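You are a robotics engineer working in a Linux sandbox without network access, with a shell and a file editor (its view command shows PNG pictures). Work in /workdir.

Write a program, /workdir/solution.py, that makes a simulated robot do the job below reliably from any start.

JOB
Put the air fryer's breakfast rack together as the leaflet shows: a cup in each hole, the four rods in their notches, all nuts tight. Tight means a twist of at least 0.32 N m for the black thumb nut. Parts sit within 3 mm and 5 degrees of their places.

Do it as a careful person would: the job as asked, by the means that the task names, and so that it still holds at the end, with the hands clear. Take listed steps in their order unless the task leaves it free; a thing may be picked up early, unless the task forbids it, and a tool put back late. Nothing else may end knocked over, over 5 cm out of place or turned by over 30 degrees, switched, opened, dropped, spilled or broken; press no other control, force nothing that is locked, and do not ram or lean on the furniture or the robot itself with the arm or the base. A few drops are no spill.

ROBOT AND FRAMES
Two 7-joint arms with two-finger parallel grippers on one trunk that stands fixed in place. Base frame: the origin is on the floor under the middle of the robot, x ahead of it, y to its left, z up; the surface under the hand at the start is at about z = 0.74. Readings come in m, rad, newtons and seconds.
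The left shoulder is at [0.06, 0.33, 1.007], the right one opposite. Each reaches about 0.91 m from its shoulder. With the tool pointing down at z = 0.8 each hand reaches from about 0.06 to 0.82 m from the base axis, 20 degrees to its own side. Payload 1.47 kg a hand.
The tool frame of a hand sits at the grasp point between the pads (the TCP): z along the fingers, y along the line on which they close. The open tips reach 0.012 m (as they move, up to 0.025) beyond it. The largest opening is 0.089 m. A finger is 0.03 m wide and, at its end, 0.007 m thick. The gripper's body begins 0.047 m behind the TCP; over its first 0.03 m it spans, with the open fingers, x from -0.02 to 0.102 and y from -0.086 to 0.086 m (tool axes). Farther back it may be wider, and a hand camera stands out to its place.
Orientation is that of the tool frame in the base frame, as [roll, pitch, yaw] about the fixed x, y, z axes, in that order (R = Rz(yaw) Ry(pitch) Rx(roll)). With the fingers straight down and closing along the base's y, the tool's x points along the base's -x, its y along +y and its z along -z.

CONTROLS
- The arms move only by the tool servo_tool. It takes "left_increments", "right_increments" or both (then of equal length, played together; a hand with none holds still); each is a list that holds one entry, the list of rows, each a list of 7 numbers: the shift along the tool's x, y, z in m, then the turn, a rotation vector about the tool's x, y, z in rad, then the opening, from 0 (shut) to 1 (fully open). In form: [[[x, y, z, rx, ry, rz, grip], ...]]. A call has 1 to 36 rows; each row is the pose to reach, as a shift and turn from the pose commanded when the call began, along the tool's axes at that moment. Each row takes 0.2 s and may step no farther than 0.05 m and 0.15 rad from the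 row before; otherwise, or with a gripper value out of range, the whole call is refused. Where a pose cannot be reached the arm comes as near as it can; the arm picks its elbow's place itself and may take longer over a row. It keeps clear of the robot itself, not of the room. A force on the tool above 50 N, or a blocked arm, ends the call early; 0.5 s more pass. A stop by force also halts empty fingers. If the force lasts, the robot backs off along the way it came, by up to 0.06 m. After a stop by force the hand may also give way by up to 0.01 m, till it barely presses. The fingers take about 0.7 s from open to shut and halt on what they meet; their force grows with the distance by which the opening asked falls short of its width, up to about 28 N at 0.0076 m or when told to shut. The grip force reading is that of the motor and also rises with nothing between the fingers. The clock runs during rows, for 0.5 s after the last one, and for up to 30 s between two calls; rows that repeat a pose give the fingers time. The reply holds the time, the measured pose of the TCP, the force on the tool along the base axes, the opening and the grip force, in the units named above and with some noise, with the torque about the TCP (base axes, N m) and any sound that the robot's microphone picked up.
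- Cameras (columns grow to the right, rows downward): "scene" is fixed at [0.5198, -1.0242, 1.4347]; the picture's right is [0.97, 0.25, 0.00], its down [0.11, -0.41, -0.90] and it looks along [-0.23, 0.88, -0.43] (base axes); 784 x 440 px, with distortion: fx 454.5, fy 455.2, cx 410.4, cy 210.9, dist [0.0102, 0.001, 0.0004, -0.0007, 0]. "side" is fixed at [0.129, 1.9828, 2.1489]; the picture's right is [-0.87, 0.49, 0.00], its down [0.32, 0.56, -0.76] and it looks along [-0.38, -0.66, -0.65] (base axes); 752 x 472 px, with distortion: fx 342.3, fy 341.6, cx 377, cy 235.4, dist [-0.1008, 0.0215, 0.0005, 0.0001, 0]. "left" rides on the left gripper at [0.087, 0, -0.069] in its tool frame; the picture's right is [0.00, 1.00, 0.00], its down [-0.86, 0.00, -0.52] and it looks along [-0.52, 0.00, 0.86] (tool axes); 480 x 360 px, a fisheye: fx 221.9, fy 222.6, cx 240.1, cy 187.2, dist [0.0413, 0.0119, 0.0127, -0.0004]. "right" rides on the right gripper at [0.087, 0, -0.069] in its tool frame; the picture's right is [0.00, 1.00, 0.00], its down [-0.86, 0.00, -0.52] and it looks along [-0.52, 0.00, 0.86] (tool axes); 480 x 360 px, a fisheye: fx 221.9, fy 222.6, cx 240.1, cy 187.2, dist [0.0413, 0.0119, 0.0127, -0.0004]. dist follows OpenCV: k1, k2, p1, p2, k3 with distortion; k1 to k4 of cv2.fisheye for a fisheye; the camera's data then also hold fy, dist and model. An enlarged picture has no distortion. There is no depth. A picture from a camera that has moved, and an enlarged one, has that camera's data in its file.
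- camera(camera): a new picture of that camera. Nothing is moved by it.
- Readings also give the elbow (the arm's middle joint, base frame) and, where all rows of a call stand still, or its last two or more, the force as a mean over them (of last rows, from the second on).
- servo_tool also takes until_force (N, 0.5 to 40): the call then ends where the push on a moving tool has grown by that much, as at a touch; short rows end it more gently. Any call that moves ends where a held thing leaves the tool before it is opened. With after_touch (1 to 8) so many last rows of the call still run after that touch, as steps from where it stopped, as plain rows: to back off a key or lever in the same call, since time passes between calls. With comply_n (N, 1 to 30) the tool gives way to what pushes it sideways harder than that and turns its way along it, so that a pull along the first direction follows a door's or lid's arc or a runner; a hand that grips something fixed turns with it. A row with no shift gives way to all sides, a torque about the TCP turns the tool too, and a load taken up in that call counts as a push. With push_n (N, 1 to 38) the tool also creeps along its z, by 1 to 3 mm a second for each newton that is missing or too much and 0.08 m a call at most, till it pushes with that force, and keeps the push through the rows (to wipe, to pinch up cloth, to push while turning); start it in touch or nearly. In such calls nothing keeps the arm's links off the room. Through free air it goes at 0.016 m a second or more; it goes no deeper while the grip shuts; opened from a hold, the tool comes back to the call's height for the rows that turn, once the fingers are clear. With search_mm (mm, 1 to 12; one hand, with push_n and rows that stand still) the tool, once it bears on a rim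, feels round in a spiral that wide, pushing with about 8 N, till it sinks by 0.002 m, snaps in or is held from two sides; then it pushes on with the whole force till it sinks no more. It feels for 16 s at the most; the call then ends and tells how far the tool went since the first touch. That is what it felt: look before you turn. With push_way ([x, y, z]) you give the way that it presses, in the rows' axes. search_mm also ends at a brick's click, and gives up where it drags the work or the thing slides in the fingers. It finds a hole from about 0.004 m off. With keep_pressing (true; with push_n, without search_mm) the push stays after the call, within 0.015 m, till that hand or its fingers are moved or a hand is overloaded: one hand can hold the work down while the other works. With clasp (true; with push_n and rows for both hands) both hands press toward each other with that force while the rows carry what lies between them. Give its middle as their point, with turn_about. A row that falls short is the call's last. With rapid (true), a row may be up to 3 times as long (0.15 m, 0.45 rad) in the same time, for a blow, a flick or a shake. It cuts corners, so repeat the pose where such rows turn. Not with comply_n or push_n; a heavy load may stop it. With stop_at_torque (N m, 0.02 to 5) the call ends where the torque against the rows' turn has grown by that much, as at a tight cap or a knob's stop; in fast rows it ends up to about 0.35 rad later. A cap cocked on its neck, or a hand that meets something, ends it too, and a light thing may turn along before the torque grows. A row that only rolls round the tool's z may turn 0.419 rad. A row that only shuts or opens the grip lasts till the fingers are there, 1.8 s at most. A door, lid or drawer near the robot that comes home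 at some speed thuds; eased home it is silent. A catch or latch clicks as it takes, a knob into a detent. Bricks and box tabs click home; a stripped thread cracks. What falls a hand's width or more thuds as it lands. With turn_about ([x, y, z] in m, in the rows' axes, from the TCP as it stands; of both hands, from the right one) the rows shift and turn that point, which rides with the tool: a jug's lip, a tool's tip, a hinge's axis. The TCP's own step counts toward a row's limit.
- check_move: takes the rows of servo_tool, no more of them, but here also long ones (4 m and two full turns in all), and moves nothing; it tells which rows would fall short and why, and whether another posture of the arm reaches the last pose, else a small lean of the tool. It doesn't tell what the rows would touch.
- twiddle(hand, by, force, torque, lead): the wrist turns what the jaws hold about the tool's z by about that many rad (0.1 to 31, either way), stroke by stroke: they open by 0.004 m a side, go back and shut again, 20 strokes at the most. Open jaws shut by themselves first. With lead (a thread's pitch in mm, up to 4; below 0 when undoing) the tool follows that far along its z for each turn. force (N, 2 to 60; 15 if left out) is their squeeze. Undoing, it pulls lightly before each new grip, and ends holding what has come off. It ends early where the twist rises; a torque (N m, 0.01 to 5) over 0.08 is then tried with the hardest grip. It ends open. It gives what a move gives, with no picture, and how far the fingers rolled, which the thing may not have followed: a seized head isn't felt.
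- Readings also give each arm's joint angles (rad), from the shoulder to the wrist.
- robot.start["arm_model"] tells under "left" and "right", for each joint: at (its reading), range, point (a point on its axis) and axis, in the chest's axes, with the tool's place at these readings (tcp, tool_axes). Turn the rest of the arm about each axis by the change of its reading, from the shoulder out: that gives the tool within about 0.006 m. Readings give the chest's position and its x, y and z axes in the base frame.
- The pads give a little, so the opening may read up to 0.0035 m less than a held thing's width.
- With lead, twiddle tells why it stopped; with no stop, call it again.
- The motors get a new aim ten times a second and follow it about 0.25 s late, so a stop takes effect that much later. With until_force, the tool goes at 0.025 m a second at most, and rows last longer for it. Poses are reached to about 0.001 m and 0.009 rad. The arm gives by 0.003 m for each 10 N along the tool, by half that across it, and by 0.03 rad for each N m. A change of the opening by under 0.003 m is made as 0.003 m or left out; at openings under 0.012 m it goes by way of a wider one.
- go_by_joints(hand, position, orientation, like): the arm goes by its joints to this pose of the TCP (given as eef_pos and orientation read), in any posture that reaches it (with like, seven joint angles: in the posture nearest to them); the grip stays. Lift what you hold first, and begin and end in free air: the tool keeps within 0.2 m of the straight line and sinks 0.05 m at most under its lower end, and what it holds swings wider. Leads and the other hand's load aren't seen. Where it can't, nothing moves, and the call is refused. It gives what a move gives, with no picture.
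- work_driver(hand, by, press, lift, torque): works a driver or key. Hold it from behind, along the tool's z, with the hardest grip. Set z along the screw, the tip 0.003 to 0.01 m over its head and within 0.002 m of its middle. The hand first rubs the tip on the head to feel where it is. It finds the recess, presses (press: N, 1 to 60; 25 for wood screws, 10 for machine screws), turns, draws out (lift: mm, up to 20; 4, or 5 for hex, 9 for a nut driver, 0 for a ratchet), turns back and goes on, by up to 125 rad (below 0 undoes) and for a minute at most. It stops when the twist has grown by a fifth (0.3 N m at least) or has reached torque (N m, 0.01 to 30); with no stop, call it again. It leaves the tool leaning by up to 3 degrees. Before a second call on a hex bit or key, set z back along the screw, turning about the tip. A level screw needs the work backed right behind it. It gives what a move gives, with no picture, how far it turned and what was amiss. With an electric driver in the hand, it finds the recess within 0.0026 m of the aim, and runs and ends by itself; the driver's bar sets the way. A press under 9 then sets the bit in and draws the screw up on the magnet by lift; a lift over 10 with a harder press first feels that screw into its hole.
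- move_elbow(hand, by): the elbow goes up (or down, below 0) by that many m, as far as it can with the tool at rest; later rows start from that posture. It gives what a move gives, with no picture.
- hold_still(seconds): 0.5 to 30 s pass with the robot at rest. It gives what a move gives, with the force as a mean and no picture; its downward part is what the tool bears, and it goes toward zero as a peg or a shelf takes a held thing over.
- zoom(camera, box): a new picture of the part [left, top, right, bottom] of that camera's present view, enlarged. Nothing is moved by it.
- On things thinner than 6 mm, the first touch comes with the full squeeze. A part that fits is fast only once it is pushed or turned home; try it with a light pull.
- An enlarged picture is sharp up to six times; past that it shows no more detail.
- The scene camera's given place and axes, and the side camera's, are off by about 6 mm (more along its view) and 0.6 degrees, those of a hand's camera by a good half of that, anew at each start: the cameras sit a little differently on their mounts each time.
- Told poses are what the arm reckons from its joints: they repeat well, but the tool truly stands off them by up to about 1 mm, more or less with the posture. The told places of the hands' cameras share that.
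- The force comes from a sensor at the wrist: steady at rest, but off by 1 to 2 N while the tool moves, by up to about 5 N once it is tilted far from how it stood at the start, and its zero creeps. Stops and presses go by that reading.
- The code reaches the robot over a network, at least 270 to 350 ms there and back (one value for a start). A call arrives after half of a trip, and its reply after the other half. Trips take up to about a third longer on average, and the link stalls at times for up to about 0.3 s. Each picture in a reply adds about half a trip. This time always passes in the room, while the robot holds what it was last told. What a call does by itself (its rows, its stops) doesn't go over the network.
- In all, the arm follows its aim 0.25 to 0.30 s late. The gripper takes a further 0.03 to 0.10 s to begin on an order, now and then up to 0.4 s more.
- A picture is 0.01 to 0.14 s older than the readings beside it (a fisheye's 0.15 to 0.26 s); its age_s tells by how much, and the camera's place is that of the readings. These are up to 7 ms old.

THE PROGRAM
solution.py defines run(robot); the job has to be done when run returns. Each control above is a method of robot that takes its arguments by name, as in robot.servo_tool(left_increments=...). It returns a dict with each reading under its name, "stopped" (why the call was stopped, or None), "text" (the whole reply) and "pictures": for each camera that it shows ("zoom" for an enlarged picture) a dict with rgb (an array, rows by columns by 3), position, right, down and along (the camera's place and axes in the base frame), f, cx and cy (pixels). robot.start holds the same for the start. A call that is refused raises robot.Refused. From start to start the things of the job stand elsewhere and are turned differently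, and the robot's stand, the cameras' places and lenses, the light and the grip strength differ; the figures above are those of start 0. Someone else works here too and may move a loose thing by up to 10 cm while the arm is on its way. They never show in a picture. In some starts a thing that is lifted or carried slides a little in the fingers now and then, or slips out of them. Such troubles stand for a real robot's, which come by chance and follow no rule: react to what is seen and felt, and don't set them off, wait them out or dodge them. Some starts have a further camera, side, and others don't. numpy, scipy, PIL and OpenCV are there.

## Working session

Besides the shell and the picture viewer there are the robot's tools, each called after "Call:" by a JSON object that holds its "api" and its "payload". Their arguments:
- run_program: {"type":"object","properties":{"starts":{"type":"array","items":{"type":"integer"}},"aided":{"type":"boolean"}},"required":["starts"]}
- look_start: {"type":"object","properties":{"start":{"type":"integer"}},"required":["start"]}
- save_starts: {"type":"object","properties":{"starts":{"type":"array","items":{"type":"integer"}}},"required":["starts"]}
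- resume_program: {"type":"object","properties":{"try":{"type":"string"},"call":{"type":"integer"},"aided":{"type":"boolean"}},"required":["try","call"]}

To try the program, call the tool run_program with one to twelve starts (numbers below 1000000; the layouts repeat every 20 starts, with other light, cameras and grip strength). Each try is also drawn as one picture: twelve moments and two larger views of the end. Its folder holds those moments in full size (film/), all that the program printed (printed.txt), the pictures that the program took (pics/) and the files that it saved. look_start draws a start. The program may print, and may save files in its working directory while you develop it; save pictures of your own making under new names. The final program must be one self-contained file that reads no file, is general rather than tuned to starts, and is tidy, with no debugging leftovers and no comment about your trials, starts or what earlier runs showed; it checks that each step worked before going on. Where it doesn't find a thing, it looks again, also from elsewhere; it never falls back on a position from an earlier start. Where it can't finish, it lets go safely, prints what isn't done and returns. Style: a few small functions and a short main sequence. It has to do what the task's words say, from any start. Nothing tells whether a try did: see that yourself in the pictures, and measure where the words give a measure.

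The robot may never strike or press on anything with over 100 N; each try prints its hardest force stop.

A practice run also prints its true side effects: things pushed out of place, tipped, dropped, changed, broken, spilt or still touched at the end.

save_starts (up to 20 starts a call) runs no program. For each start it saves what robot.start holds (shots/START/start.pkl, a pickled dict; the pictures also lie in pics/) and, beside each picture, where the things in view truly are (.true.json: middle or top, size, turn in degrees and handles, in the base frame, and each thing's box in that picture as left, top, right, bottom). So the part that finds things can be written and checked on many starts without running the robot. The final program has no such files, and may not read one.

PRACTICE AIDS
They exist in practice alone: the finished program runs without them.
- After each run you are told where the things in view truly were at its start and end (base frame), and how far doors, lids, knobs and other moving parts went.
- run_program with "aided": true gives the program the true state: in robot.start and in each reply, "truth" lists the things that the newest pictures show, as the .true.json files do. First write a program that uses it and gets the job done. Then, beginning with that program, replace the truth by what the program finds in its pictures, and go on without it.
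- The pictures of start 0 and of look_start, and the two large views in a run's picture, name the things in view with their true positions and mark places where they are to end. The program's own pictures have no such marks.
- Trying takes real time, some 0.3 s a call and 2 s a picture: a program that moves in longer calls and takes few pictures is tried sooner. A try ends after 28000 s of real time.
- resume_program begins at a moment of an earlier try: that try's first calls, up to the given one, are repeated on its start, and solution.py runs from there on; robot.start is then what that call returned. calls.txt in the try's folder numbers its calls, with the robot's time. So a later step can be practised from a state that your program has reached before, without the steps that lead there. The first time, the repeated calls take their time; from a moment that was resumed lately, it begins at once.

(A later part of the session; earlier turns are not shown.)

```bash
cd /workdir && ls src dev && wc -l src/*.py && cat src/1_geometry.py src/2_shapes.py
```

```text
dev:
base.py
build.sh
hooks.py
lib.py
mont.py
ortho.py
res.sh
vis0.py
x_data.py
x_elbow.py
x_nut.py
x_nut2.py
x_nut3.py
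x_nut4.py
x_settle.py

src:
1_geometry.py
2_shapes.py
3_vision.py
4_arm.py
5_parts.py
6_find.py
7_steps.py
   72 src/1_geometry.py
  142 src/2_shapes.py
  196 src/3_vision.py
  117 src/4_arm.py
   49 src/5_parts.py
  145 src/6_find.py
  279 src/7_steps.py
 1000 total
"""Assembles the air fryer's breakfast rack in the leaflet's order.

Every part is a list of model edges. The hand cameras find a part by matching these edges,
measure how it sits in the fingers, and measure its place on the rack just before it goes in.

Poses are 4 x 4 matrices. A "hand" pose is the tool frame turned over, so that its z points up
and its x toward the camera when the fingers point down. A part's frame has z up, x along its
length and its origin in the middle of its top (a rod's: on its axis).
"""
from dataclasses import dataclass
from typing import Callable

import cv2
import numpy as np
from scipy.optimize import least_squares
from scipy.spatial.transform import Rotation

TABLE = 0.74
POST_X, POST_Y = 0.092, 0.060
PLATE_TOP, CUP_TOP, ROD_AXIS, FRAME_TOP, KEEPER_TOP, POST_TOP = 0.020, 0.034, 0.0742, 0.083, 0.091, 0.100
NUT_TOP = 0.1073
POSTS = [(POST_X, POST_Y), (-POST_X, -POST_Y), (POST_X, -POST_Y), (-POST_X, POST_Y)]
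CUP_HOLES = [(x, y) for x in (0.0, 0.054, -0.054) for y in (0.032, -0.032)]
NOTCHES = (-0.0405, -0.0135, 0.0135, 0.0405)
TRAY = (0.164, 0.129)  # half the length and width of either tray of parts
MAX_GAP = 0.0888


class Trouble(Exception):
    """A step went wrong."""


# ---------------------------------------------------------------- poses

def pose(x=0.0, y=0.0, z=0.0, yaw=0.0, pitch=0.0, roll=0.0):
    matrix = np.eye(4)
    matrix[:3, :3] = Rotation.from_euler("xyz", [roll, pitch, yaw]).as_matrix()
    matrix[:3, 3] = x, y, z
    return matrix


def twist(vector):
    """The pose made of a shift and a rotation vector."""
    matrix = pose(*vector[:3])
    matrix[:3, :3] = Rotation.from_rotvec(vector[3:]).as_matrix()
    return matrix


def untwist(matrix):
    return np.r_[matrix[:3, 3], Rotation.from_matrix(matrix[:3, :3]).as_rotvec()]


def apply(matrix, points):
    return np.asarray(points) @ matrix[:3, :3].T + matrix[:3, 3]


def heading(matrix):
    return np.arctan2(matrix[1, 0], matrix[0, 0])


def wrap(angle, period=2 * np.pi):
    return (angle + period / 2) % period - period / 2


def apart(a, b):
    """The level distance of two poses."""
    return np.linalg.norm(a[:2, 3] - b[:2, 3])


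inv = np.linalg.inv
FLIP = pose(roll=np.pi)

# ---------------------------------------------------------------- shapes
# An edge sample is [point, tangent, shade]. Shade is 1 where the tangent's left side (the inside
# of a loop) is the darker one, and 0 where that isn't known. "eye" is the camera in the part's frame.

def arc(centre, radius, count, shade=0, middle=0.0, half=np.pi):
    angle = middle + half * ((2 * np.arange(count) + 1) / count - 1)
    cos, sin, zero = np.cos(angle), np.sin(angle), np.zeros(count)
    return np.c_[centre + radius * np.c_[cos, sin, zero], -sin, cos, zero, zero + shade]


def line(start, end, count, shade=0):
    span = np.subtract(end, start)
    points = start + (np.arange(count)[:, None] + 0.5) / count * span
    return np.c_[points, np.tile([*span / np.linalg.norm(span), shade], (count, 1))]


def outline(half_x, half_y, z, count, shade=0, corner=0.0):
    x, y = half_x - corner, half_y - corner
    short = max(6, int(count * half_y / half_x))
    edges = [line((s * x, s * half_y, z), (-s * x, s * half_y, z), count, shade) for s in (1, -1)]
    edges += [line((s * half_x, -s * y, z), (s * half_x, s * y, z), short, shade) for s in (1, -1)]
    if corner:
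        edges += [arc((sx * x, sy * y, z), corner, 3, shade, np.arctan2(sy, sx), np.pi / 4)
                  for sx in (1, -1) for sy in (1, -1)]
    return np.vstack(edges)


def barrel(eye, start, end, radius, count):
    """The two contour lines of a cylinder."""
    axis = np.subtract(end, start) / np.linalg.norm(np.subtract(end, start))
    toward = eye - start - axis * ((eye - start) @ axis)
    distance = np.linalg.norm(toward) + 1e-9
    cos = min(radius / distance, 0.99)
    side = np.sqrt(1 - cos ** 2) * np.cross(axis, toward)
    shifts = [radius / distance * (cos * toward + s * side) for s in (1, -1)]
    return np.vstack([line(start + shift, end + shift, count) for shift in shifts])


def cone(eye, top, bottom, height, count, shade=0):
    """The contour of an upright cone with these radii, and the near side of its rim."""
    toward = np.arctan2(eye[1], eye[0])
    half = np.arccos(min((top + (top - bottom) * eye[2] / height) / (np.hypot(*eye[:2]) + 1e-9), 1.0))
    edges = [arc((0, 0, 0), top, count, shade, toward + np.pi, np.pi - half)]
    if half > 0.4:
        edges += [arc((0, 0, -height), bottom, count * 2 // 3, shade, toward, half),
                  arc((0, 0, 0), top, count // 2, 0, toward, half)]
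        for angle in (toward + half, toward - half):
            way = np.array([np.cos(angle), np.sin(angle), 0])
            edges.append(line(top * way, bottom * way - (0, 0, height), count // 4))
    return np.vstack(edges)


def post_edges(eye, x=0.0, y=0.0):
    return np.vstack([arc((x, y, POST_TOP), 0.002, 16),
                      barrel(eye, (x, y, 0.091), (x, y, 0.099), 0.003, 7),
                      barrel(eye, (x, y, 0.084), (x, y, 0.090), 0.003, 3),
                      barrel(eye, (x, y, 0.030), (x, y, 0.080), 0.003, 10)])


def tray_edges(eye):
    return outline(*TRAY, 0, 40, 0, 0.012)


def rim_edges(eye):
    return outline(0.1067, 0.0736, 0.0123, 30, 1, 0.011)


def base_edges(eye):
    collars = [arc((x, y, 0.0182), 0.0064, 20) for x, y in POSTS]
    return np.vstack([rim_edges(eye), *collars, *(post_edges(eye, x, y) for x, y in POSTS)])


def plate_edges(eye):
    return np.vstack([outline(0.102, 0.070, 0, 30), *(arc((x, y, 0), 0.0039, 14) for x, y in POSTS),
                      *(arc((x, y, 0), 0.0208, 32) for x, y in CUP_HOLES)])


def cup_edges(eye):
    return np.vstack([cone(eye, 0.022, 0.0171, 0.030, 36), arc((0, 0, 0.0011), 0.0205, 30)])


def frame_edges(eye):
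    edges = []
    for s in (1, -1):
        x = s * POST_Y
        edges += [arc((x, 0, 0), 0.0065, 24), arc((x, 0, 0), 0.0036, 20, 1),
                  barrel(eye, (x, 0, -0.003), (x, 0, -0.061), 0.0065, 8)]
        if np.hypot(eye[0] - x, eye[1]) > 0.012:
            edges.append(arc((x, 0, -0.062), 0.0065, 8, 0, np.arctan2(eye[1], eye[0] - x), 1.1))
        for start, end in ((0.0, 0.0083), (0.0187, 0.0353), (0.0457, 0.053)):
            edges += [line((s * start, y, 0), (s * end, y, 0), int(400 * (end - start))) for y in (0.0015, -0.0015)]
    edges += [line((x + s, -0.0012, 0), (x + s, 0.0012, 0), 2) for x in NOTCHES for s in (0.0051, -0.0051)]
    return np.vstack(edges)


def rod_edges(eye):
    edges = [barrel(eye, (-0.087, 0, 0), (0.087, 0, 0), 0.006, 30)]
    toward = np.arctan2(eye[1], eye[2])
    for s in (1, -1):
        edges.append(barrel(eye, (s * 0.091, 0, 0), (s * 0.097, 0, 0), 0.0025, 6))
        for x, radius, count in ((0.0885, 0.0057, 14), (0.0986, 0.0022, 8)):
            edges.append(arc((0, 0, s * x), radius, count, 0, toward, 1.2)[:, [2, 1, 0, 5, 4, 3, 6]])
    return np.vstack(edges)


def keeper_edges(eye):
    return np.vstack([outline(0.070, 0.008, 0, 30), *(arc((x, 0, 0), 0.004, 24) for x in (POST_Y, -POST_Y))])


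def nut_outline(eye):
    return cone(eye, 0.0126, 0.0126, 0.010, 32, 1)


def nut_edges(eye):
    flutes = [(radius * np.cos(k * np.pi / 18), radius * np.sin(k * np.pi / 18), -0.0011)
              for k, radius in enumerate([0.01297, 0.01225] * 19)]
    return np.vstack([arc((0, 0, 0), 0.00327, 36), *(line(a, b, 2) for a, b in zip(flutes[:36], flutes[1:]))])


def squashed(shape, share):
    return lambda eye: shape(eye) * (1, share, 1, 1, share, 1, 1)


def block(x, y, z):
    """A box from its three spans, as its two far corners; it hides what lies behind it."""
    return np.sort(np.array([x, y, z], float), axis=1).T


def tip_reach(gap):
    """How far the fingertips reach beyond the grasp point."""
    return np.interp(gap, [0, 0.013, 0.027, 0.044, 0.062, MAX_GAP], [0.0243, 0.025, 0.025, 0.0235, 0.0206, 0.012])


def gripper_blocks(gap):
    tip, face = -tip_reach(gap), gap / 2
    blocks = [block((-0.03, 0.024), (-0.06, 0.06), (0.044, 0.06))]
    for s in (1, -1):
        blocks += [block((-0.016, 0.016), (s * (face - 0.0005), s * (face + 0.008)), (tip - 0.001, tip + 0.04)),
                   block((-0.009, 0.009), (s * face, s * (face + 0.014)), (tip + 0.006, tip + 0.045)),
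                   block((-0.015, 0.015), (s * face, s * (face + 0.04)), (tip + 0.04, 0.06))]
    return blocks
```

```bash
cd /workdir && cat src/3_vision.py
```

```text
# ---------------------------------------------------------------- vision

def camera_pose(picture):
    matrix = pose(*picture["position"])
    axes = np.c_[picture["right"], picture["down"], picture["along"]]
    matrix[:3, :3] = Rotation.from_matrix(axes).as_matrix()
    return matrix


def pixels(lens, points):
    """Where points, given in the camera's frame, show in its picture."""
    flat, depth = points[..., :2], np.maximum(points[..., 2:], 1e-4)
    if lens.get("model") == "fisheye":
        radius = np.linalg.norm(flat, axis=-1, keepdims=True) + 1e-12
        angle = np.arctan2(radius, depth)
        flat = flat / radius * angle * np.polyval([*lens["dist"][::-1], 1], angle ** 2)
    else:
        flat = flat / depth
    return flat * (lens["f"], lens.get("fy", lens["f"])) + (lens["cx"], lens["cy"])


def gradients(image):
    """The colour gradients along x and y, and the strength from which one counts as an edge."""
    smooth = cv2.GaussianBlur(16 * np.sqrt(image.astype(np.float32) + 4), (0, 0), 0.9)
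    gx, gy = (cv2.Sobel(smooth, -1, dx, 1 - dx, scale=1 / 8) for dx in (1, 0))
    grain = np.sqrt((gx ** 2 + gy ** 2).sum(axis=2))[image.max(axis=2) > 0]
    return gx, gy, float(np.clip(1.5 * np.median(grain), 0.8, 3.0)) if grain.size else 3.0


def edge_maps(gx, gy, floor, spread):
    """Edge strength from 0 to 1: 16 maps by the way that it gets lighter, then 8 for either way."""
    xx, xy, yy = (gx * gx).sum(axis=2), (gx * gy).sum(axis=2), (gy * gy).sum(axis=2)
    light_x, light_y = gx.sum(axis=2), gy.sum(axis=2)
    kernel = cv2.getStructuringElement(cv2.MORPH_ELLIPSE, (2 * spread + 1,) * 2)
    maps = np.empty((24, *xx.shape), np.float32)
    for k in range(8):
        cos, sin = np.float32(np.cos(k * np.pi / 8)), np.float32(np.sin(k * np.pi / 8))
        across = np.maximum(cos * cos * xx + 2 * cos * sin * xy + sin * sin * yy, 0)
        edge = np.maximum(np.sqrt(across) - np.sqrt(np.maximum(xx + yy - across, 0)) - floor / 2, 0)
        edge /= edge + 2 * floor
        rising = cos * light_x + sin * light_y > 0
        for index, strength in ((k, edge * rising), (k + 8, edge * ~rising), (k + 16, edge)):
            maps[index] = cv2.GaussianBlur(cv2.dilate(strength, kernel), (0, 0), 0.6 * spread)
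    return maps


def map_index(normal, shade):
    way = np.round(np.arctan2(normal[:, 1], normal[:, 0]) * 8 / np.pi).astype(int)
    return np.where(shade > 0, way % 16, 16 + way % 8)


class View:
    """A picture with its camera's pose, and the boxes that hide things in it."""

    def __init__(self, picture, camera, screens=()):
        self.picture, self.camera, self.screens = picture, camera, list(screens)
        self.gx, self.gy, self.floor = gradients(picture["rgb"])
        self.size = np.array(self.gx.shape[1::-1])

    def project(self, place, points):
        return pixels(self.picture, apply(inv(self.camera) @ place, points))

    def hidden(self, points):
        """Which points of the base frame lie behind a box."""
        hidden = np.zeros(len(points), bool)
        for place, blocks in self.screens:
            eye = apply(inv(place), self.camera[:3, 3])
            rays = apply(inv(place), points) - eye + 1e-12
            crossing = (np.array(blocks) - eye)[:, :, None] / rays
            enter, leave = crossing.min(axis=1).max(axis=2), crossing.max(axis=1).min(axis=2)
            hidden |= ((enter < leave) & (leave > 0) & (enter < 0.995)).any(axis=0)
        return hidden

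    def edges(self, shape, place):
        """A shape's visible edge samples: their points, pixels, normals in the picture and shades."""
        edges = shape(apply(inv(place), self.camera[:3, 3]))
        at = self.project(place, edges[:, :3])
        tangent = self.project(place, edges[:, :3] + 1e-5 * edges[:, 3:6]) - at
        normal = tangent[:, ::-1] * (-1, 1) / (np.linalg.norm(tangent, axis=1, keepdims=True) + 1e-12)
        shown = ((at > 3) & (at < self.size - 4)).all(axis=1) & ~self.hidden(apply(place, edges[:, :3]))
        return edges[shown, :3], at[shown], normal[shown], edges[shown, 6]

    def scale(self, place, points):
        """Pixels to the metre at these points."""
        return self.picture["f"] / np.median(apply(inv(self.camera) @ place, points)[:, 2])

    def match(self, at, normal, shade, window):
        """How far along each normal the picture has its edge, and how sure that edge is."""
        steps = np.arange(-round(2 * window) - 2, round(2 * window) + 3) / 2
        slope = 0
        for aside in (-1.5, 0, 1.5):
            grid = (at + aside * normal[:, ::-1] * (1, -1))[:, None] + steps[:, None] * normal[:, None]
            gx, gy = (cv2.remap(g, grid.astype(np.float32), None, cv2.INTER_LINEAR) for g in (self.gx, self.gy))
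            slope = slope + (gx * normal[:, None, :1] + gy * normal[:, None, 1:]) / 3
        strength = np.linalg.norm(slope, axis=2) * ((slope.sum(axis=2) > 0) | (shade[:, None] == 0))
        middle = strength[:, 2:-2]
        peak = (middle > strength[:, 1:-3]) & (middle >= strength[:, 3:-1]) & (middle > self.floor)
        sureness = peak * middle / (middle + 3 * self.floor)
        best = np.argmax(sureness * np.exp(-0.8 * (steps[2:-2] / window) ** 2), axis=1)
        rows = np.arange(len(at))
        before, top, after = (strength[rows, best + k] for k in (0, 2, 4))
        fine = np.clip((after - before) / np.maximum(2 * (2 * top - before - after), 1e-6), -0.5, 0.5)
        return steps[best + 2] + fine, sureness[rows, best]


def refine(views, shape, start, prior, slack, windows):
    """Pulls a shape's edges onto those of the views. Returns its pose and the share that matches."""
    place, share = start, 0.0
    for window in windows:
        rows = []
        for view in views:
            points, at, normal, shade = view.edges(shape, place)
            if len(points):
                scale = view.scale(place, points)
                reach = np.clip(window * scale, 2.5, 25)
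                moves = [((view.project(place @ twist(1e-5 * way), points) - at) * normal).sum(axis=1) / 1e-5
                         for way in np.eye(6)]
                rows.append(np.c_[(*moves, *view.match(at, normal, shade, reach),
                                   np.tile([max(0.6, reach / 4), 0.8 + 0.00015 * scale], (len(at), 1)))])
        if sum(map(len, rows)) < 12:
            return start, 0.0
        rows = np.vstack(rows)
        slopes, (offset, sureness, soft, near) = rows[:, :6] * slack, rows[:, 6:].T
        strayed, step = untwist(inv(prior) @ place) / slack, np.zeros(6)
        for _ in range(5):
            weight = 0.15 * sureness / soft ** 2 / (1 + ((offset - slopes @ step) / soft) ** 2)
            step = np.linalg.solve(slopes.T * weight @ slopes + np.eye(6), slopes.T * weight @ offset - strayed)
        place = place @ twist(step * slack)
        share = np.mean((sureness > 0) & (abs(offset - slopes @ step) < near))
    return place, share


def fit(views, shape, guess, slack, tries=4):
    """The best pose of a shape within the slack (3 shifts, 3 turns, in its axes) round a guess."""
    slack = np.maximum(slack, 1e-6)
    trials = np.random.default_rng(0).uniform(-1, 1, (5000, 6)) * slack
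    trials[:1500] *= np.linspace(0, 0.6, 1500)[:, None]
    turns = Rotation.from_rotvec(trials[:, 3:]).as_matrix()
    score, grain = np.zeros(len(trials)), max(slack[:3].max() / 8, 0.0004)
    for view in views:
        points, _, normal, shade = (a[::2] for a in view.edges(shape, guess))
        if len(points):
            maps = edge_maps(view.gx, view.gy, view.floor, int(np.clip(grain * view.scale(guess, points), 1, 12)))
            at = view.project(guess, points @ turns.transpose(0, 2, 1) + trials[:, None, :3])
            at = np.clip(at + 0.5, 0, view.size - 1).astype(int)
            score += maps[map_index(normal, shade), at[..., 1], at[..., 0]].sum(axis=1)
    fits = []
    for _ in range(tries):
        best = trials[np.argmax(score)]
        score[(abs(trials - best)[:, :3].max(axis=1) < 2 * grain)] -= score.max() * 0.1
        windows = np.r_[2.0, 1.5, 1.0, 0.7] * grain
        fits.append(refine(views, shape, guess @ twist(best), guess, slack, [*windows, 0.0005, 0.0004, 0.0003]))
    return max(fits, key=lambda found: found[1])


def template(shape, cell):
    """A shape's top edges in three groups: its long sides, its ends, and where its sides must not go on."""
    edges = shape(np.array([0, 0, 10.0]))
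    edges = edges[(abs(edges[:, 5]) < 0.1) & (abs(edges[:, 2] - edges[0, 2]) < 0.0065)]
    edges = edges[np.unique(np.round(edges[:, :2] / (2 * cell)), axis=0, return_index=True)[1]]
    end = edges[:, 0].max()
    long = (abs(edges[:, 3]) > 0.999) & (abs(edges[:, 0]) < 0.7 * end)
    if long.sum() < 8:
        return edges, edges, edges[:0]
    side = abs(edges[long, 1]).max()
    beyond = [line((s * (end + 0.002), y, 0), (s * (end + 0.014), y, 0), 4) for s in (1, -1) for y in (side, -side)]
    return edges[long], edges[~long], np.vstack(beyond)


def scan(view, shape, level, middle, span, yaws, paint=None):
    """Searches a level plane for a shape. Returns (score, pose) of its likeliest places."""
    cell = 0.0012
    groups = template(shape, cell)
    half, border = int(span / cell), int(np.hypot(*np.vstack(groups)[:, :2].T).max() / cell) + 2
    grid = np.arange(-half - border, half + border + 1) * cell
    x, y = np.meshgrid(middle[0] + grid, middle[1] - grid)
    at = view.project(np.eye(4), np.dstack([x, y, np.full_like(x, TABLE + level)])).astype(np.float32)
    image = cv2.remap(view.picture["rgb"], at, None, cv2.INTER_LINEAR)
    maps, size, inner = edge_maps(*gradients(image), 1), 2 * half + 1, np.s_[border:-border, border:-border]
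    best, best_yaw = np.zeros((2, size, size), np.float32)
    for yaw in yaws:
        means = np.zeros((3, size, size), np.float32)
        for mean, edges in zip(means, groups):
            points, tangent = (apply(pose(yaw=yaw), part)[:, :2] * (1, -1) for part in (edges[:, :3], edges[:, 3:6]))
            index = map_index(tangent[:, ::-1] * (-1, 1), edges[:, 6])
            for k, (column, row) in zip(index, np.round(points / cell).astype(int) + border):
                mean += maps[k, row:row + size, column:column + size]
            mean /= max(len(edges), 1)
        score = np.sqrt(means[0] * np.maximum(means[1] - 0.7 * means[2], 0))
        best_yaw[score > best] = yaw
        best = np.maximum(best, score)
    if paint:
        best *= paint(image.astype(np.float32))[inner]
    peaks = (best >= cv2.dilate(best, np.ones((17, 17)))) & (best > 0.1)
    hits = sorted(zip(best[peaks], x[inner][peaks], y[inner][peaks], best_yaw[peaks]), reverse=True)
    return [(score, pose(x, y, TABLE + level, yaw)) for score, x, y, yaw in hits[:12]]
```

```bash
cd /workdir && cat src/4_arm.py src/5_parts.py
```

```text
# ---------------------------------------------------------------- arms

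class Arm:
    """One arm with its gripper and its hand camera."""

    def __init__(self, robot, side):
        self.robot, self.side = robot, side
        self.sign = 1 if side == "left" else -1
        self.shoulder = np.add(robot.start["arm_model"][side]["point"][0], robot.start["chest position"])
        self.read(robot.start)
        self.aim, self.opening = self.pose.copy(), MAX_GAP
        self.lens = robot.start["pictures"][side]
        self.told_mount = self.mount = inv(self.pose) @ camera_pose(self.lens)
        self.tray = self.grip = None

    def read(self, reply):
        roll, pitch, yaw = reply[self.side + "_orientation"]
        self.pose = pose(*reply[self.side + "_eef_pos"], yaw, pitch, roll) @ FLIP
        self.gap = reply[self.side + "_finger_gap"]
        self.squeeze = reply[self.side + "_gripper_force"]
        self.force = np.array(reply[self.side + "_ft_force"])
        self.torque = np.array(reply[self.side + "_ft_torque"])
        return reply

    def bearing(self, hand):
        return np.arctan2(*(hand[:2, 3] - self.shoulder[:2])[::-1])

    def turn(self, hand):
        """The wrist's turn from the middle of its range in this hand pose."""
        return wrap(heading(hand) - self.bearing(hand))

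    def reachable(self, hand):
        """This hand pose, drawn toward the shoulder if it lies beyond the arm's reach."""
        hand, way = hand.copy(), hand[:2, 3] - self.shoulder[:2]
        reach = 0.064 + np.sqrt(0.648 ** 2 - (hand[2, 3] + 0.247 - self.shoulder[2]) ** 2)
        hand[:2, 3] += way * (np.clip(np.linalg.norm(way), 0.2, reach) / np.linalg.norm(way) - 1)
        return hand

    def swing(self, hand):
        """Goes through free air by the joints, into the posture with the elbow on top."""
        like = [-self.sign * self.bearing(hand), 0, 0, 2, 0, 1.1, self.sign * self.turn(hand)]
        angles = Rotation.from_matrix((hand @ FLIP)[:3, :3]).as_euler("xyz")
        try:
            reply = self.robot.go_by_joints(hand=self.side, position=hand[:3, 3].tolist(), orientation=angles.tolist(),
                                            like=list(map(float, like)))
        except self.robot.Refused as refusal:
            note("REFUSED", refusal)
            return self.go(hand)
        self.aim = hand
        return self.ended(reply)

    def ended(self, reply):
        """Takes in the reply to a move. Returns whether a touch ended it."""
        stopped = self.read(reply)["stopped"]
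        if stopped or apart(self.pose, self.aim) > 0.004:
            self.aim = self.pose.copy()
        if stopped and "left the tool" in stopped:
            self.grip = None
        if stopped and "as much as was asked" not in stopped:
            raise Trouble(stopped)
        return bool(stopped)

    def go(self, *targets, step=0.04, rest=0, **options):
        """Moves through these hand poses in straight lines. Returns whether a touch ended the move."""
        poses = []
        for start, end in zip((self.aim, *targets), targets):
            move = untwist(inv(start) @ end)
            count = int(max(np.linalg.norm(move[:3]) / step, np.linalg.norm(move[3:]) / min(10 * step, 0.14))) + 1
            poses += [start @ twist(move * k / count) for k in range(1, count + 1)]
        poses += [poses[-1] if poses else self.aim] * rest
        for first in range(0, len(poses), 36):
            batch = poses[first:first + 36]
            rows = [[*map(float, untwist(FLIP @ inv(self.aim) @ hand @ FLIP)), self.opening / MAX_GAP] for hand in batch]
            self.aim = batch[-1]
            if self.ended(self.robot.servo_tool(**{self.side + "_increments": [rows]}, **options)):
                return True
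        return False

    def arrive(self, target, within=0.0005):
        """Comes down to a pose with a last step that is too large for the servo to round off."""
        for _ in range(3):
            self.go(target @ pose(z=0.005, yaw=0.03), target, rest=1, step=0.02)
            error = untwist(inv(target) @ self.pose)
            if np.linalg.norm(error[:2]) + 0.06 * abs(error[5]) < within:
                return
            self.aim = self.aim @ twist(0.5 * error)

    def jaws(self, gap):
        self.opening = float(np.clip(gap, 0, MAX_GAP))
        for _ in range(4):
            before = self.gap
            self.go(rest=2)
            note("jaws", gap, self.gap, self.squeeze)
            if abs(self.gap - before) < 0.0003 or abs(self.gap - self.opening) < 0.001:
                return

    def view(self, picture, screens):
        camera = camera_pose(picture) @ inv(self.told_mount) @ self.mount
        return View(picture, camera, [(self.pose, gripper_blocks(self.gap)), *screens])

    def look(self, screens=()):
        return self.view(self.robot.camera(camera=self.side)["pictures"][self.side], screens)

    def zoom(self, points, margin=0.012, screens=()):
        """An enlarged view of these points of the base frame."""
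        seen = apply(inv(self.pose @ self.mount), points)
        depth = np.maximum(seen[:, 2:], 0.3 * np.linalg.norm(seen, axis=1, keepdims=True))
        low, high = ((seen[:, :2] - margin) / depth).min(axis=0), ((seen[:, :2] + margin) / depth).max(axis=0)
        low, high = np.clip([low, high], -1.3, 1.3)
        middle, half = (low + high) / 2, max(0.19, (high - low).max() / 2)
        corners = pixels(self.lens, np.array([[*(middle + half * np.array(way)), 1]
                                              for way in ((-1, -1), (1, -1), (-1, 1), (1, 1))]))
        size = np.array(self.lens["rgb"].shape[1::-1])
        low = np.clip([corners[[0, 2], 0].max(), corners[[0, 1], 1].max()], 0, size - 24)
        high = np.clip([corners[[1, 3], 0].min(), corners[[2, 3], 1].min()], low + 24, size)
        reply = self.robot.zoom(camera=self.side, box=[int(round(side)) for side in (*low, *high)])
        return self.view(reply["pictures"]["zoom"], screens)
# ---------------------------------------------------------------- parts

def redness(image):
    return cv2.blur(((image[..., 0] > 1.6 * image[..., 1] + 4) * 1.0).astype(np.float32), (21, 21))


def darkness(image):
    grey = cv2.blur(image.max(axis=2), (9, 9))
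    return np.clip(2.5 * (1 - grey / (cv2.dilate(grey, np.ones((31, 31))) + 1)), 0, 1) * (1 - redness(image))


@dataclass
class Kind:
    name: str
    side: str        # the hand that handles it
    shape: Callable
    blocks: list     # the boxes with which it hides other things
    level: float     # the height of its origin where it lies ready
    below: float     # from its origin down to its bottom
    width: float     # between the fingers
    room: float      # the jaws' opening round it before it is gripped
    depth: float     # how far the fingertips go below its origin
    entry: float     # the height on the rack at which its bottom meets what takes it
    peek: tuple      # from there to where the camera sees its place past it
    holders: tuple = ()  # where its tray has holders for it
    round: bool = False
    paint: Callable = None
    pinch: float = 0.009  # how far the jaws are told to close past its width
    spin: float = 0.03


PLATE = Kind("cup plate", "left", plate_edges,
             [block((-0.103, 0.103), span, (-0.002, -0.0001)) for span in ((-0.071, -0.049), (-0.015, 0.015), (0.049, 0.071))]
             + [block(span, (-0.07, 0.07), (-0.002, -0.0001)) for span in ((-0.103, -0.071), (-0.037, -0.017), (0.017, 0.037), (0.071, 0.103))]
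             + [block((-0.02, 0.02), (-0.005, 0.005), (0, 0.02))],
             0.017, 0.002, 0.012, 0.030, -0.003, POST_TOP, (0.064, 0, 0.07))
CUP = Kind("egg cup", "left", cup_edges, [block((-0.021, 0.021), (-0.021, 0.021), (-0.03, 0))],
           0.034, 0.030, 0.042, 0.058, 0.009, PLATE_TOP, (0, 0, 0.10), (), True, redness, 0.008, 0)
FRAME = Kind("side frame", "right", frame_edges,
             [block((x - 0.007, x + 0.007), (-0.007, 0.007), (-0.062, 0)) for x in (POST_Y, -POST_Y)]
             + [block((-0.06, 0.06), (-0.002, 0.002), (-0.038, 0))],
             0.066, 0.062, 0.003, 0.022, 0.022, POST_TOP, (-0.03, 0.028, 0.02), ((0.098, 0.045), (0.138, 0.045)))
ROD = Kind("sausage rod", "right", rod_edges, [block((-0.099, 0.099), (-0.006, 0.006), (-0.006, 0.006))],
           0.018, 0.006, 0.012, 0.026, 0.004, FRAME_TOP - 0.003, (-0.02, 0, 0.06),
           ((-0.023, 0), (-0.061, 0), (-0.099, 0), (-0.137, 0)))
KEEPER = Kind("keeper bar", "right", keeper_edges, [block((-0.07, 0.07), (-0.008, 0.008), (-0.008, 0))],
              0.020, 0.008, 0.016, 0.032, 0.0065, POST_TOP, (-0.045, 0.03, 0.04), ((0.018, 0.045), (0.056, 0.045)))
NUT = Kind("thumb nut", "right", nut_edges, [block((-0.013, 0.013), (-0.013, 0.013), (-0.016, 0))],
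           0.018, 0.016, 0.026, 0.040, 0.009, POST_TOP, (-0.04, 0, 0.02), (), True, darkness, 0.009, 0.18)
```

```bash
cd /workdir && cat src/6_find.py
```

```text
# ---------------------------------------------------------------- finding things

TRAVEL = TABLE + 0.21  # a hand at this height carries any part clear of everything on the table
YAWS = np.radians(np.arange(0, 180, 2))


def raised(hand, height=TRAVEL):
    hand = hand.copy()
    hand[2, 3] = max(hand[2, 3], height)
    return hand


def travel(arm, target, height=TRAVEL):
    """Goes up, across and down."""
    target = arm.reachable(target)
    if arm.aim[2, 3] < height - 0.002:
        arm.go(arm.reachable(raised(arm.aim, height)))
    arm.swing(arm.reachable(raised(target, height)))
    arm.go(target, rest=1)


def park(arm):
    travel(arm, pose(0.36, 0.48 * arm.sign, 1.02))


def survey(arm, middle, height=0.98):
    """A wide view of the table round a point."""
    travel(arm, easiest(arm, [pose(*middle, height, yaw) @ pose(0.01) for yaw in (np.pi / 2, -np.pi / 2)]))
    return arm.look()


def find_tray(arm):
    for y in (0.37, 0.27, 0.47) if arm.side == "left" else (-0.2, -0.3, -0.1):
        view = survey(arm, (0.46, y), 1.06)
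        hits = scan(view, tray_edges, 0.008, (0.48, y), 0.16, np.radians(np.arange(-30, 30, 1.5)))[:3]
        fits = [fit([view], tray_edges, place, (0.006, 0.006, 0.015, 0, 0, 0.03), 2) for _, place in hits]
        place, share = max(fits, key=lambda found: found[1], default=(None, 0))
        note("tray", place[:3, 3], np.degrees(heading(place)), [(round(float(h[0]), 2), round(float(f[1]), 2)) for h, f in zip(hits, fits)])
        if share > 0.5:
            return pose(*place[:2, 3], TABLE, heading(place))
    raise Trouble(f"the {arm.side} tray is not to be seen")


class Rack:
    """The base, where it was last seen, and the parts on it."""

    def __init__(self):
        self.pose, self.parts = None, []

    def screens(self):
        return [(self.pose @ place, kind.blocks) for kind, place in self.parts]

    def corners(self):
        return apply(self.pose, [(1.16 * x, 1.23 * y, 0.012) for x, y in POSTS] + [(x, y, POST_TOP) for x, y in POSTS])

    def post(self, x, y):
        return apply(self.pose, [(x, y, POST_TOP), (x, y, 0.085 if len(self.parts) > 7 else 0.02)])


def find_base(arm, rack, between):
    for middle in between + np.array([(0, 0), (0.06, 0.07), (-0.06, -0.07)]):
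        view = survey(arm, middle, 1.04)
        fits = [fit([view], rim_edges, place, (0.006, 0.006, 0.015, 0, 0, 0.04), 2)
                for _, place in scan(view, rim_edges, 0.0123, middle, 0.22, YAWS)[:3] for place in [place @ pose(z=-0.0123)]]
        place, share = max(fits, key=lambda found: found[1], default=(None, 0))
        if share > 0.7:
            rack.pose = pose(*place[:2, 3], TABLE, heading(place))
            return
    raise Trouble("the rack's base is not to be seen")


def calibrate(arm, rack):
    """Finds how the hand camera truly sits, from views of the bare base from several sides."""
    views = []
    for turn, aside in ((0, 0.06), (0, -0.06), (1.9, 0), (-1.9, 0)):
        travel(arm, pose(*rack.pose[:2, 3], TRAVEL, arm.bearing(rack.pose) + turn) @ pose(-0.005, aside))
        views.append(arm.zoom(rack.corners(), 0.02, rack.screens()))
    marks = np.array([(x, y, z) for x, y in POSTS for z in (0.01, POST_TOP)])

    def gaps(unknown):
        base = apply(rack.pose @ pose(*unknown[6:8], 0, unknown[8]), marks)
        return np.ravel([apply(view.camera @ twist(unknown[:6]) @ inv(view.camera) @ place, marks) - base
                         for view, (place, _) in zip(views, fits)])

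    for rough in (True, False):
        guesses = [fit([view], rim_edges, rack.pose, (0.016, 0.016, 0.016, 0.01, 0.01, 0.04))[0] if rough else rack.pose
                   for view in views]
        fits = [fit([view], base_edges, guess, (0.003, 0.003, 0.004, 0.02, 0.02, 0.01) if rough else
                    (0.001, 0.001, 0.001, 0.006, 0.006, 0.004)) for view, guess in zip(views, guesses)]
        answer = least_squares(gaps, np.zeros(9), loss="soft_l1", f_scale=0.0003)
        rack.pose = rack.pose @ pose(*answer.x[6:8], 0, answer.x[8])
        arm.mount = arm.mount @ twist(answer.x[:6])
        for view in views:
            view.camera = view.camera @ twist(answer.x[:6])
    note("calibrated", arm.side, untwist(inv(arm.told_mount) @ arm.mount) * 1e3, "rms", np.std(answer.fun) * 1e3, [f[1] for f in fits])
    if min(share for _, share in fits) < 0.55 or np.std(answer.fun) > 0.0006:
        raise Trouble("the views of the base don't agree")


def search(arm, rack, kind, middle):
    """The likely places of loose parts of a kind round a point, the best first."""
    view, shape = survey(arm, middle), nut_outline if kind is NUT else kind.shape
    found = []
    for score, place in scan(view, shape, kind.level, middle, 0.24, [0] if kind.round else YAWS, kind.paint)[:8]:
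        if (abs(apply(inv(rack.pose), place[:3, 3])[:2]) > (0.11, 0.08)).any():
            place, share = fit([view], shape, place, (0.004, 0.003, 0.004, 0, 0, 0 if kind.round else 0.03), 2)
            found.append((score * share, place, score, share))
    found.sort(key=lambda hit: -hit[0])
    note(kind.name, "candidates", [(np.round(p[:2, 3], 3).tolist(), round(float(a), 2), round(float(b), 2)) for _, p, a, b in found[:5]])
    return [place for score, place, *_ in found if score > 0.5 * found[0][0]]


def candidates(arm, rack, kind):
    """Places at which to look for a loose part: the tray's holders, then what a search shows."""
    taken = sum(other is kind for other, _ in rack.parts)
    for x, y in kind.holders[taken:] + kind.holders[:taken]:
        yield easiest(arm, [arm.tray @ pose(x, y, kind.level, yaw) for yaw in (np.pi / 2, -np.pi / 2)])
    places = search(arm, rack, kind, arm.tray[:2, 3] - (0, 0.1 * (kind is NUT)))
    for place in places:
        yield facing(arm, kind, place, places)


def extent(kind, place):
    corners = np.array(kind.blocks).reshape(-1, 3)
    low, high = corners.min(axis=0), corners.max(axis=0)
    return apply(place, [(x, y, z) for x in (low[0], high[0]) for y in (low[1], high[1]) for z in (low[2], high[2])])


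def views_of(arm, kind, place, margin, screens=()):
    """Enlarged views of a part: one of each half where it is long."""
    corners = extent(kind, place)
    if kind.round:
        return [arm.zoom(corners, margin, screens)]
    middles = (corners[:4] + corners[4:]) / 2
    return [arm.zoom(np.vstack([half, middles]), margin, screens) for half in (corners[:4], corners[4:])]


def inspect(arm, kind, place):
    """Measures a loose part from close by."""
    travel(arm, place @ pose(-0.02, 0, 0.035 + max(0.065, 0.11 - kind.level)), TABLE + 0.15)
    views = views_of(arm, kind, place, 0.008)
    seen, share = fit(views, kind.shape, place, (0.005, 0.004, 0.004, 0, 0, kind.spin))
    place = pose(*seen[:3, 3], heading(place)) if kind.round else seen
    note(kind.name, "seen at", place[:3, 3] * 1e3, np.degrees(heading(place)).round(1), round(share, 2))
    return place if share > 0.7 else None
```

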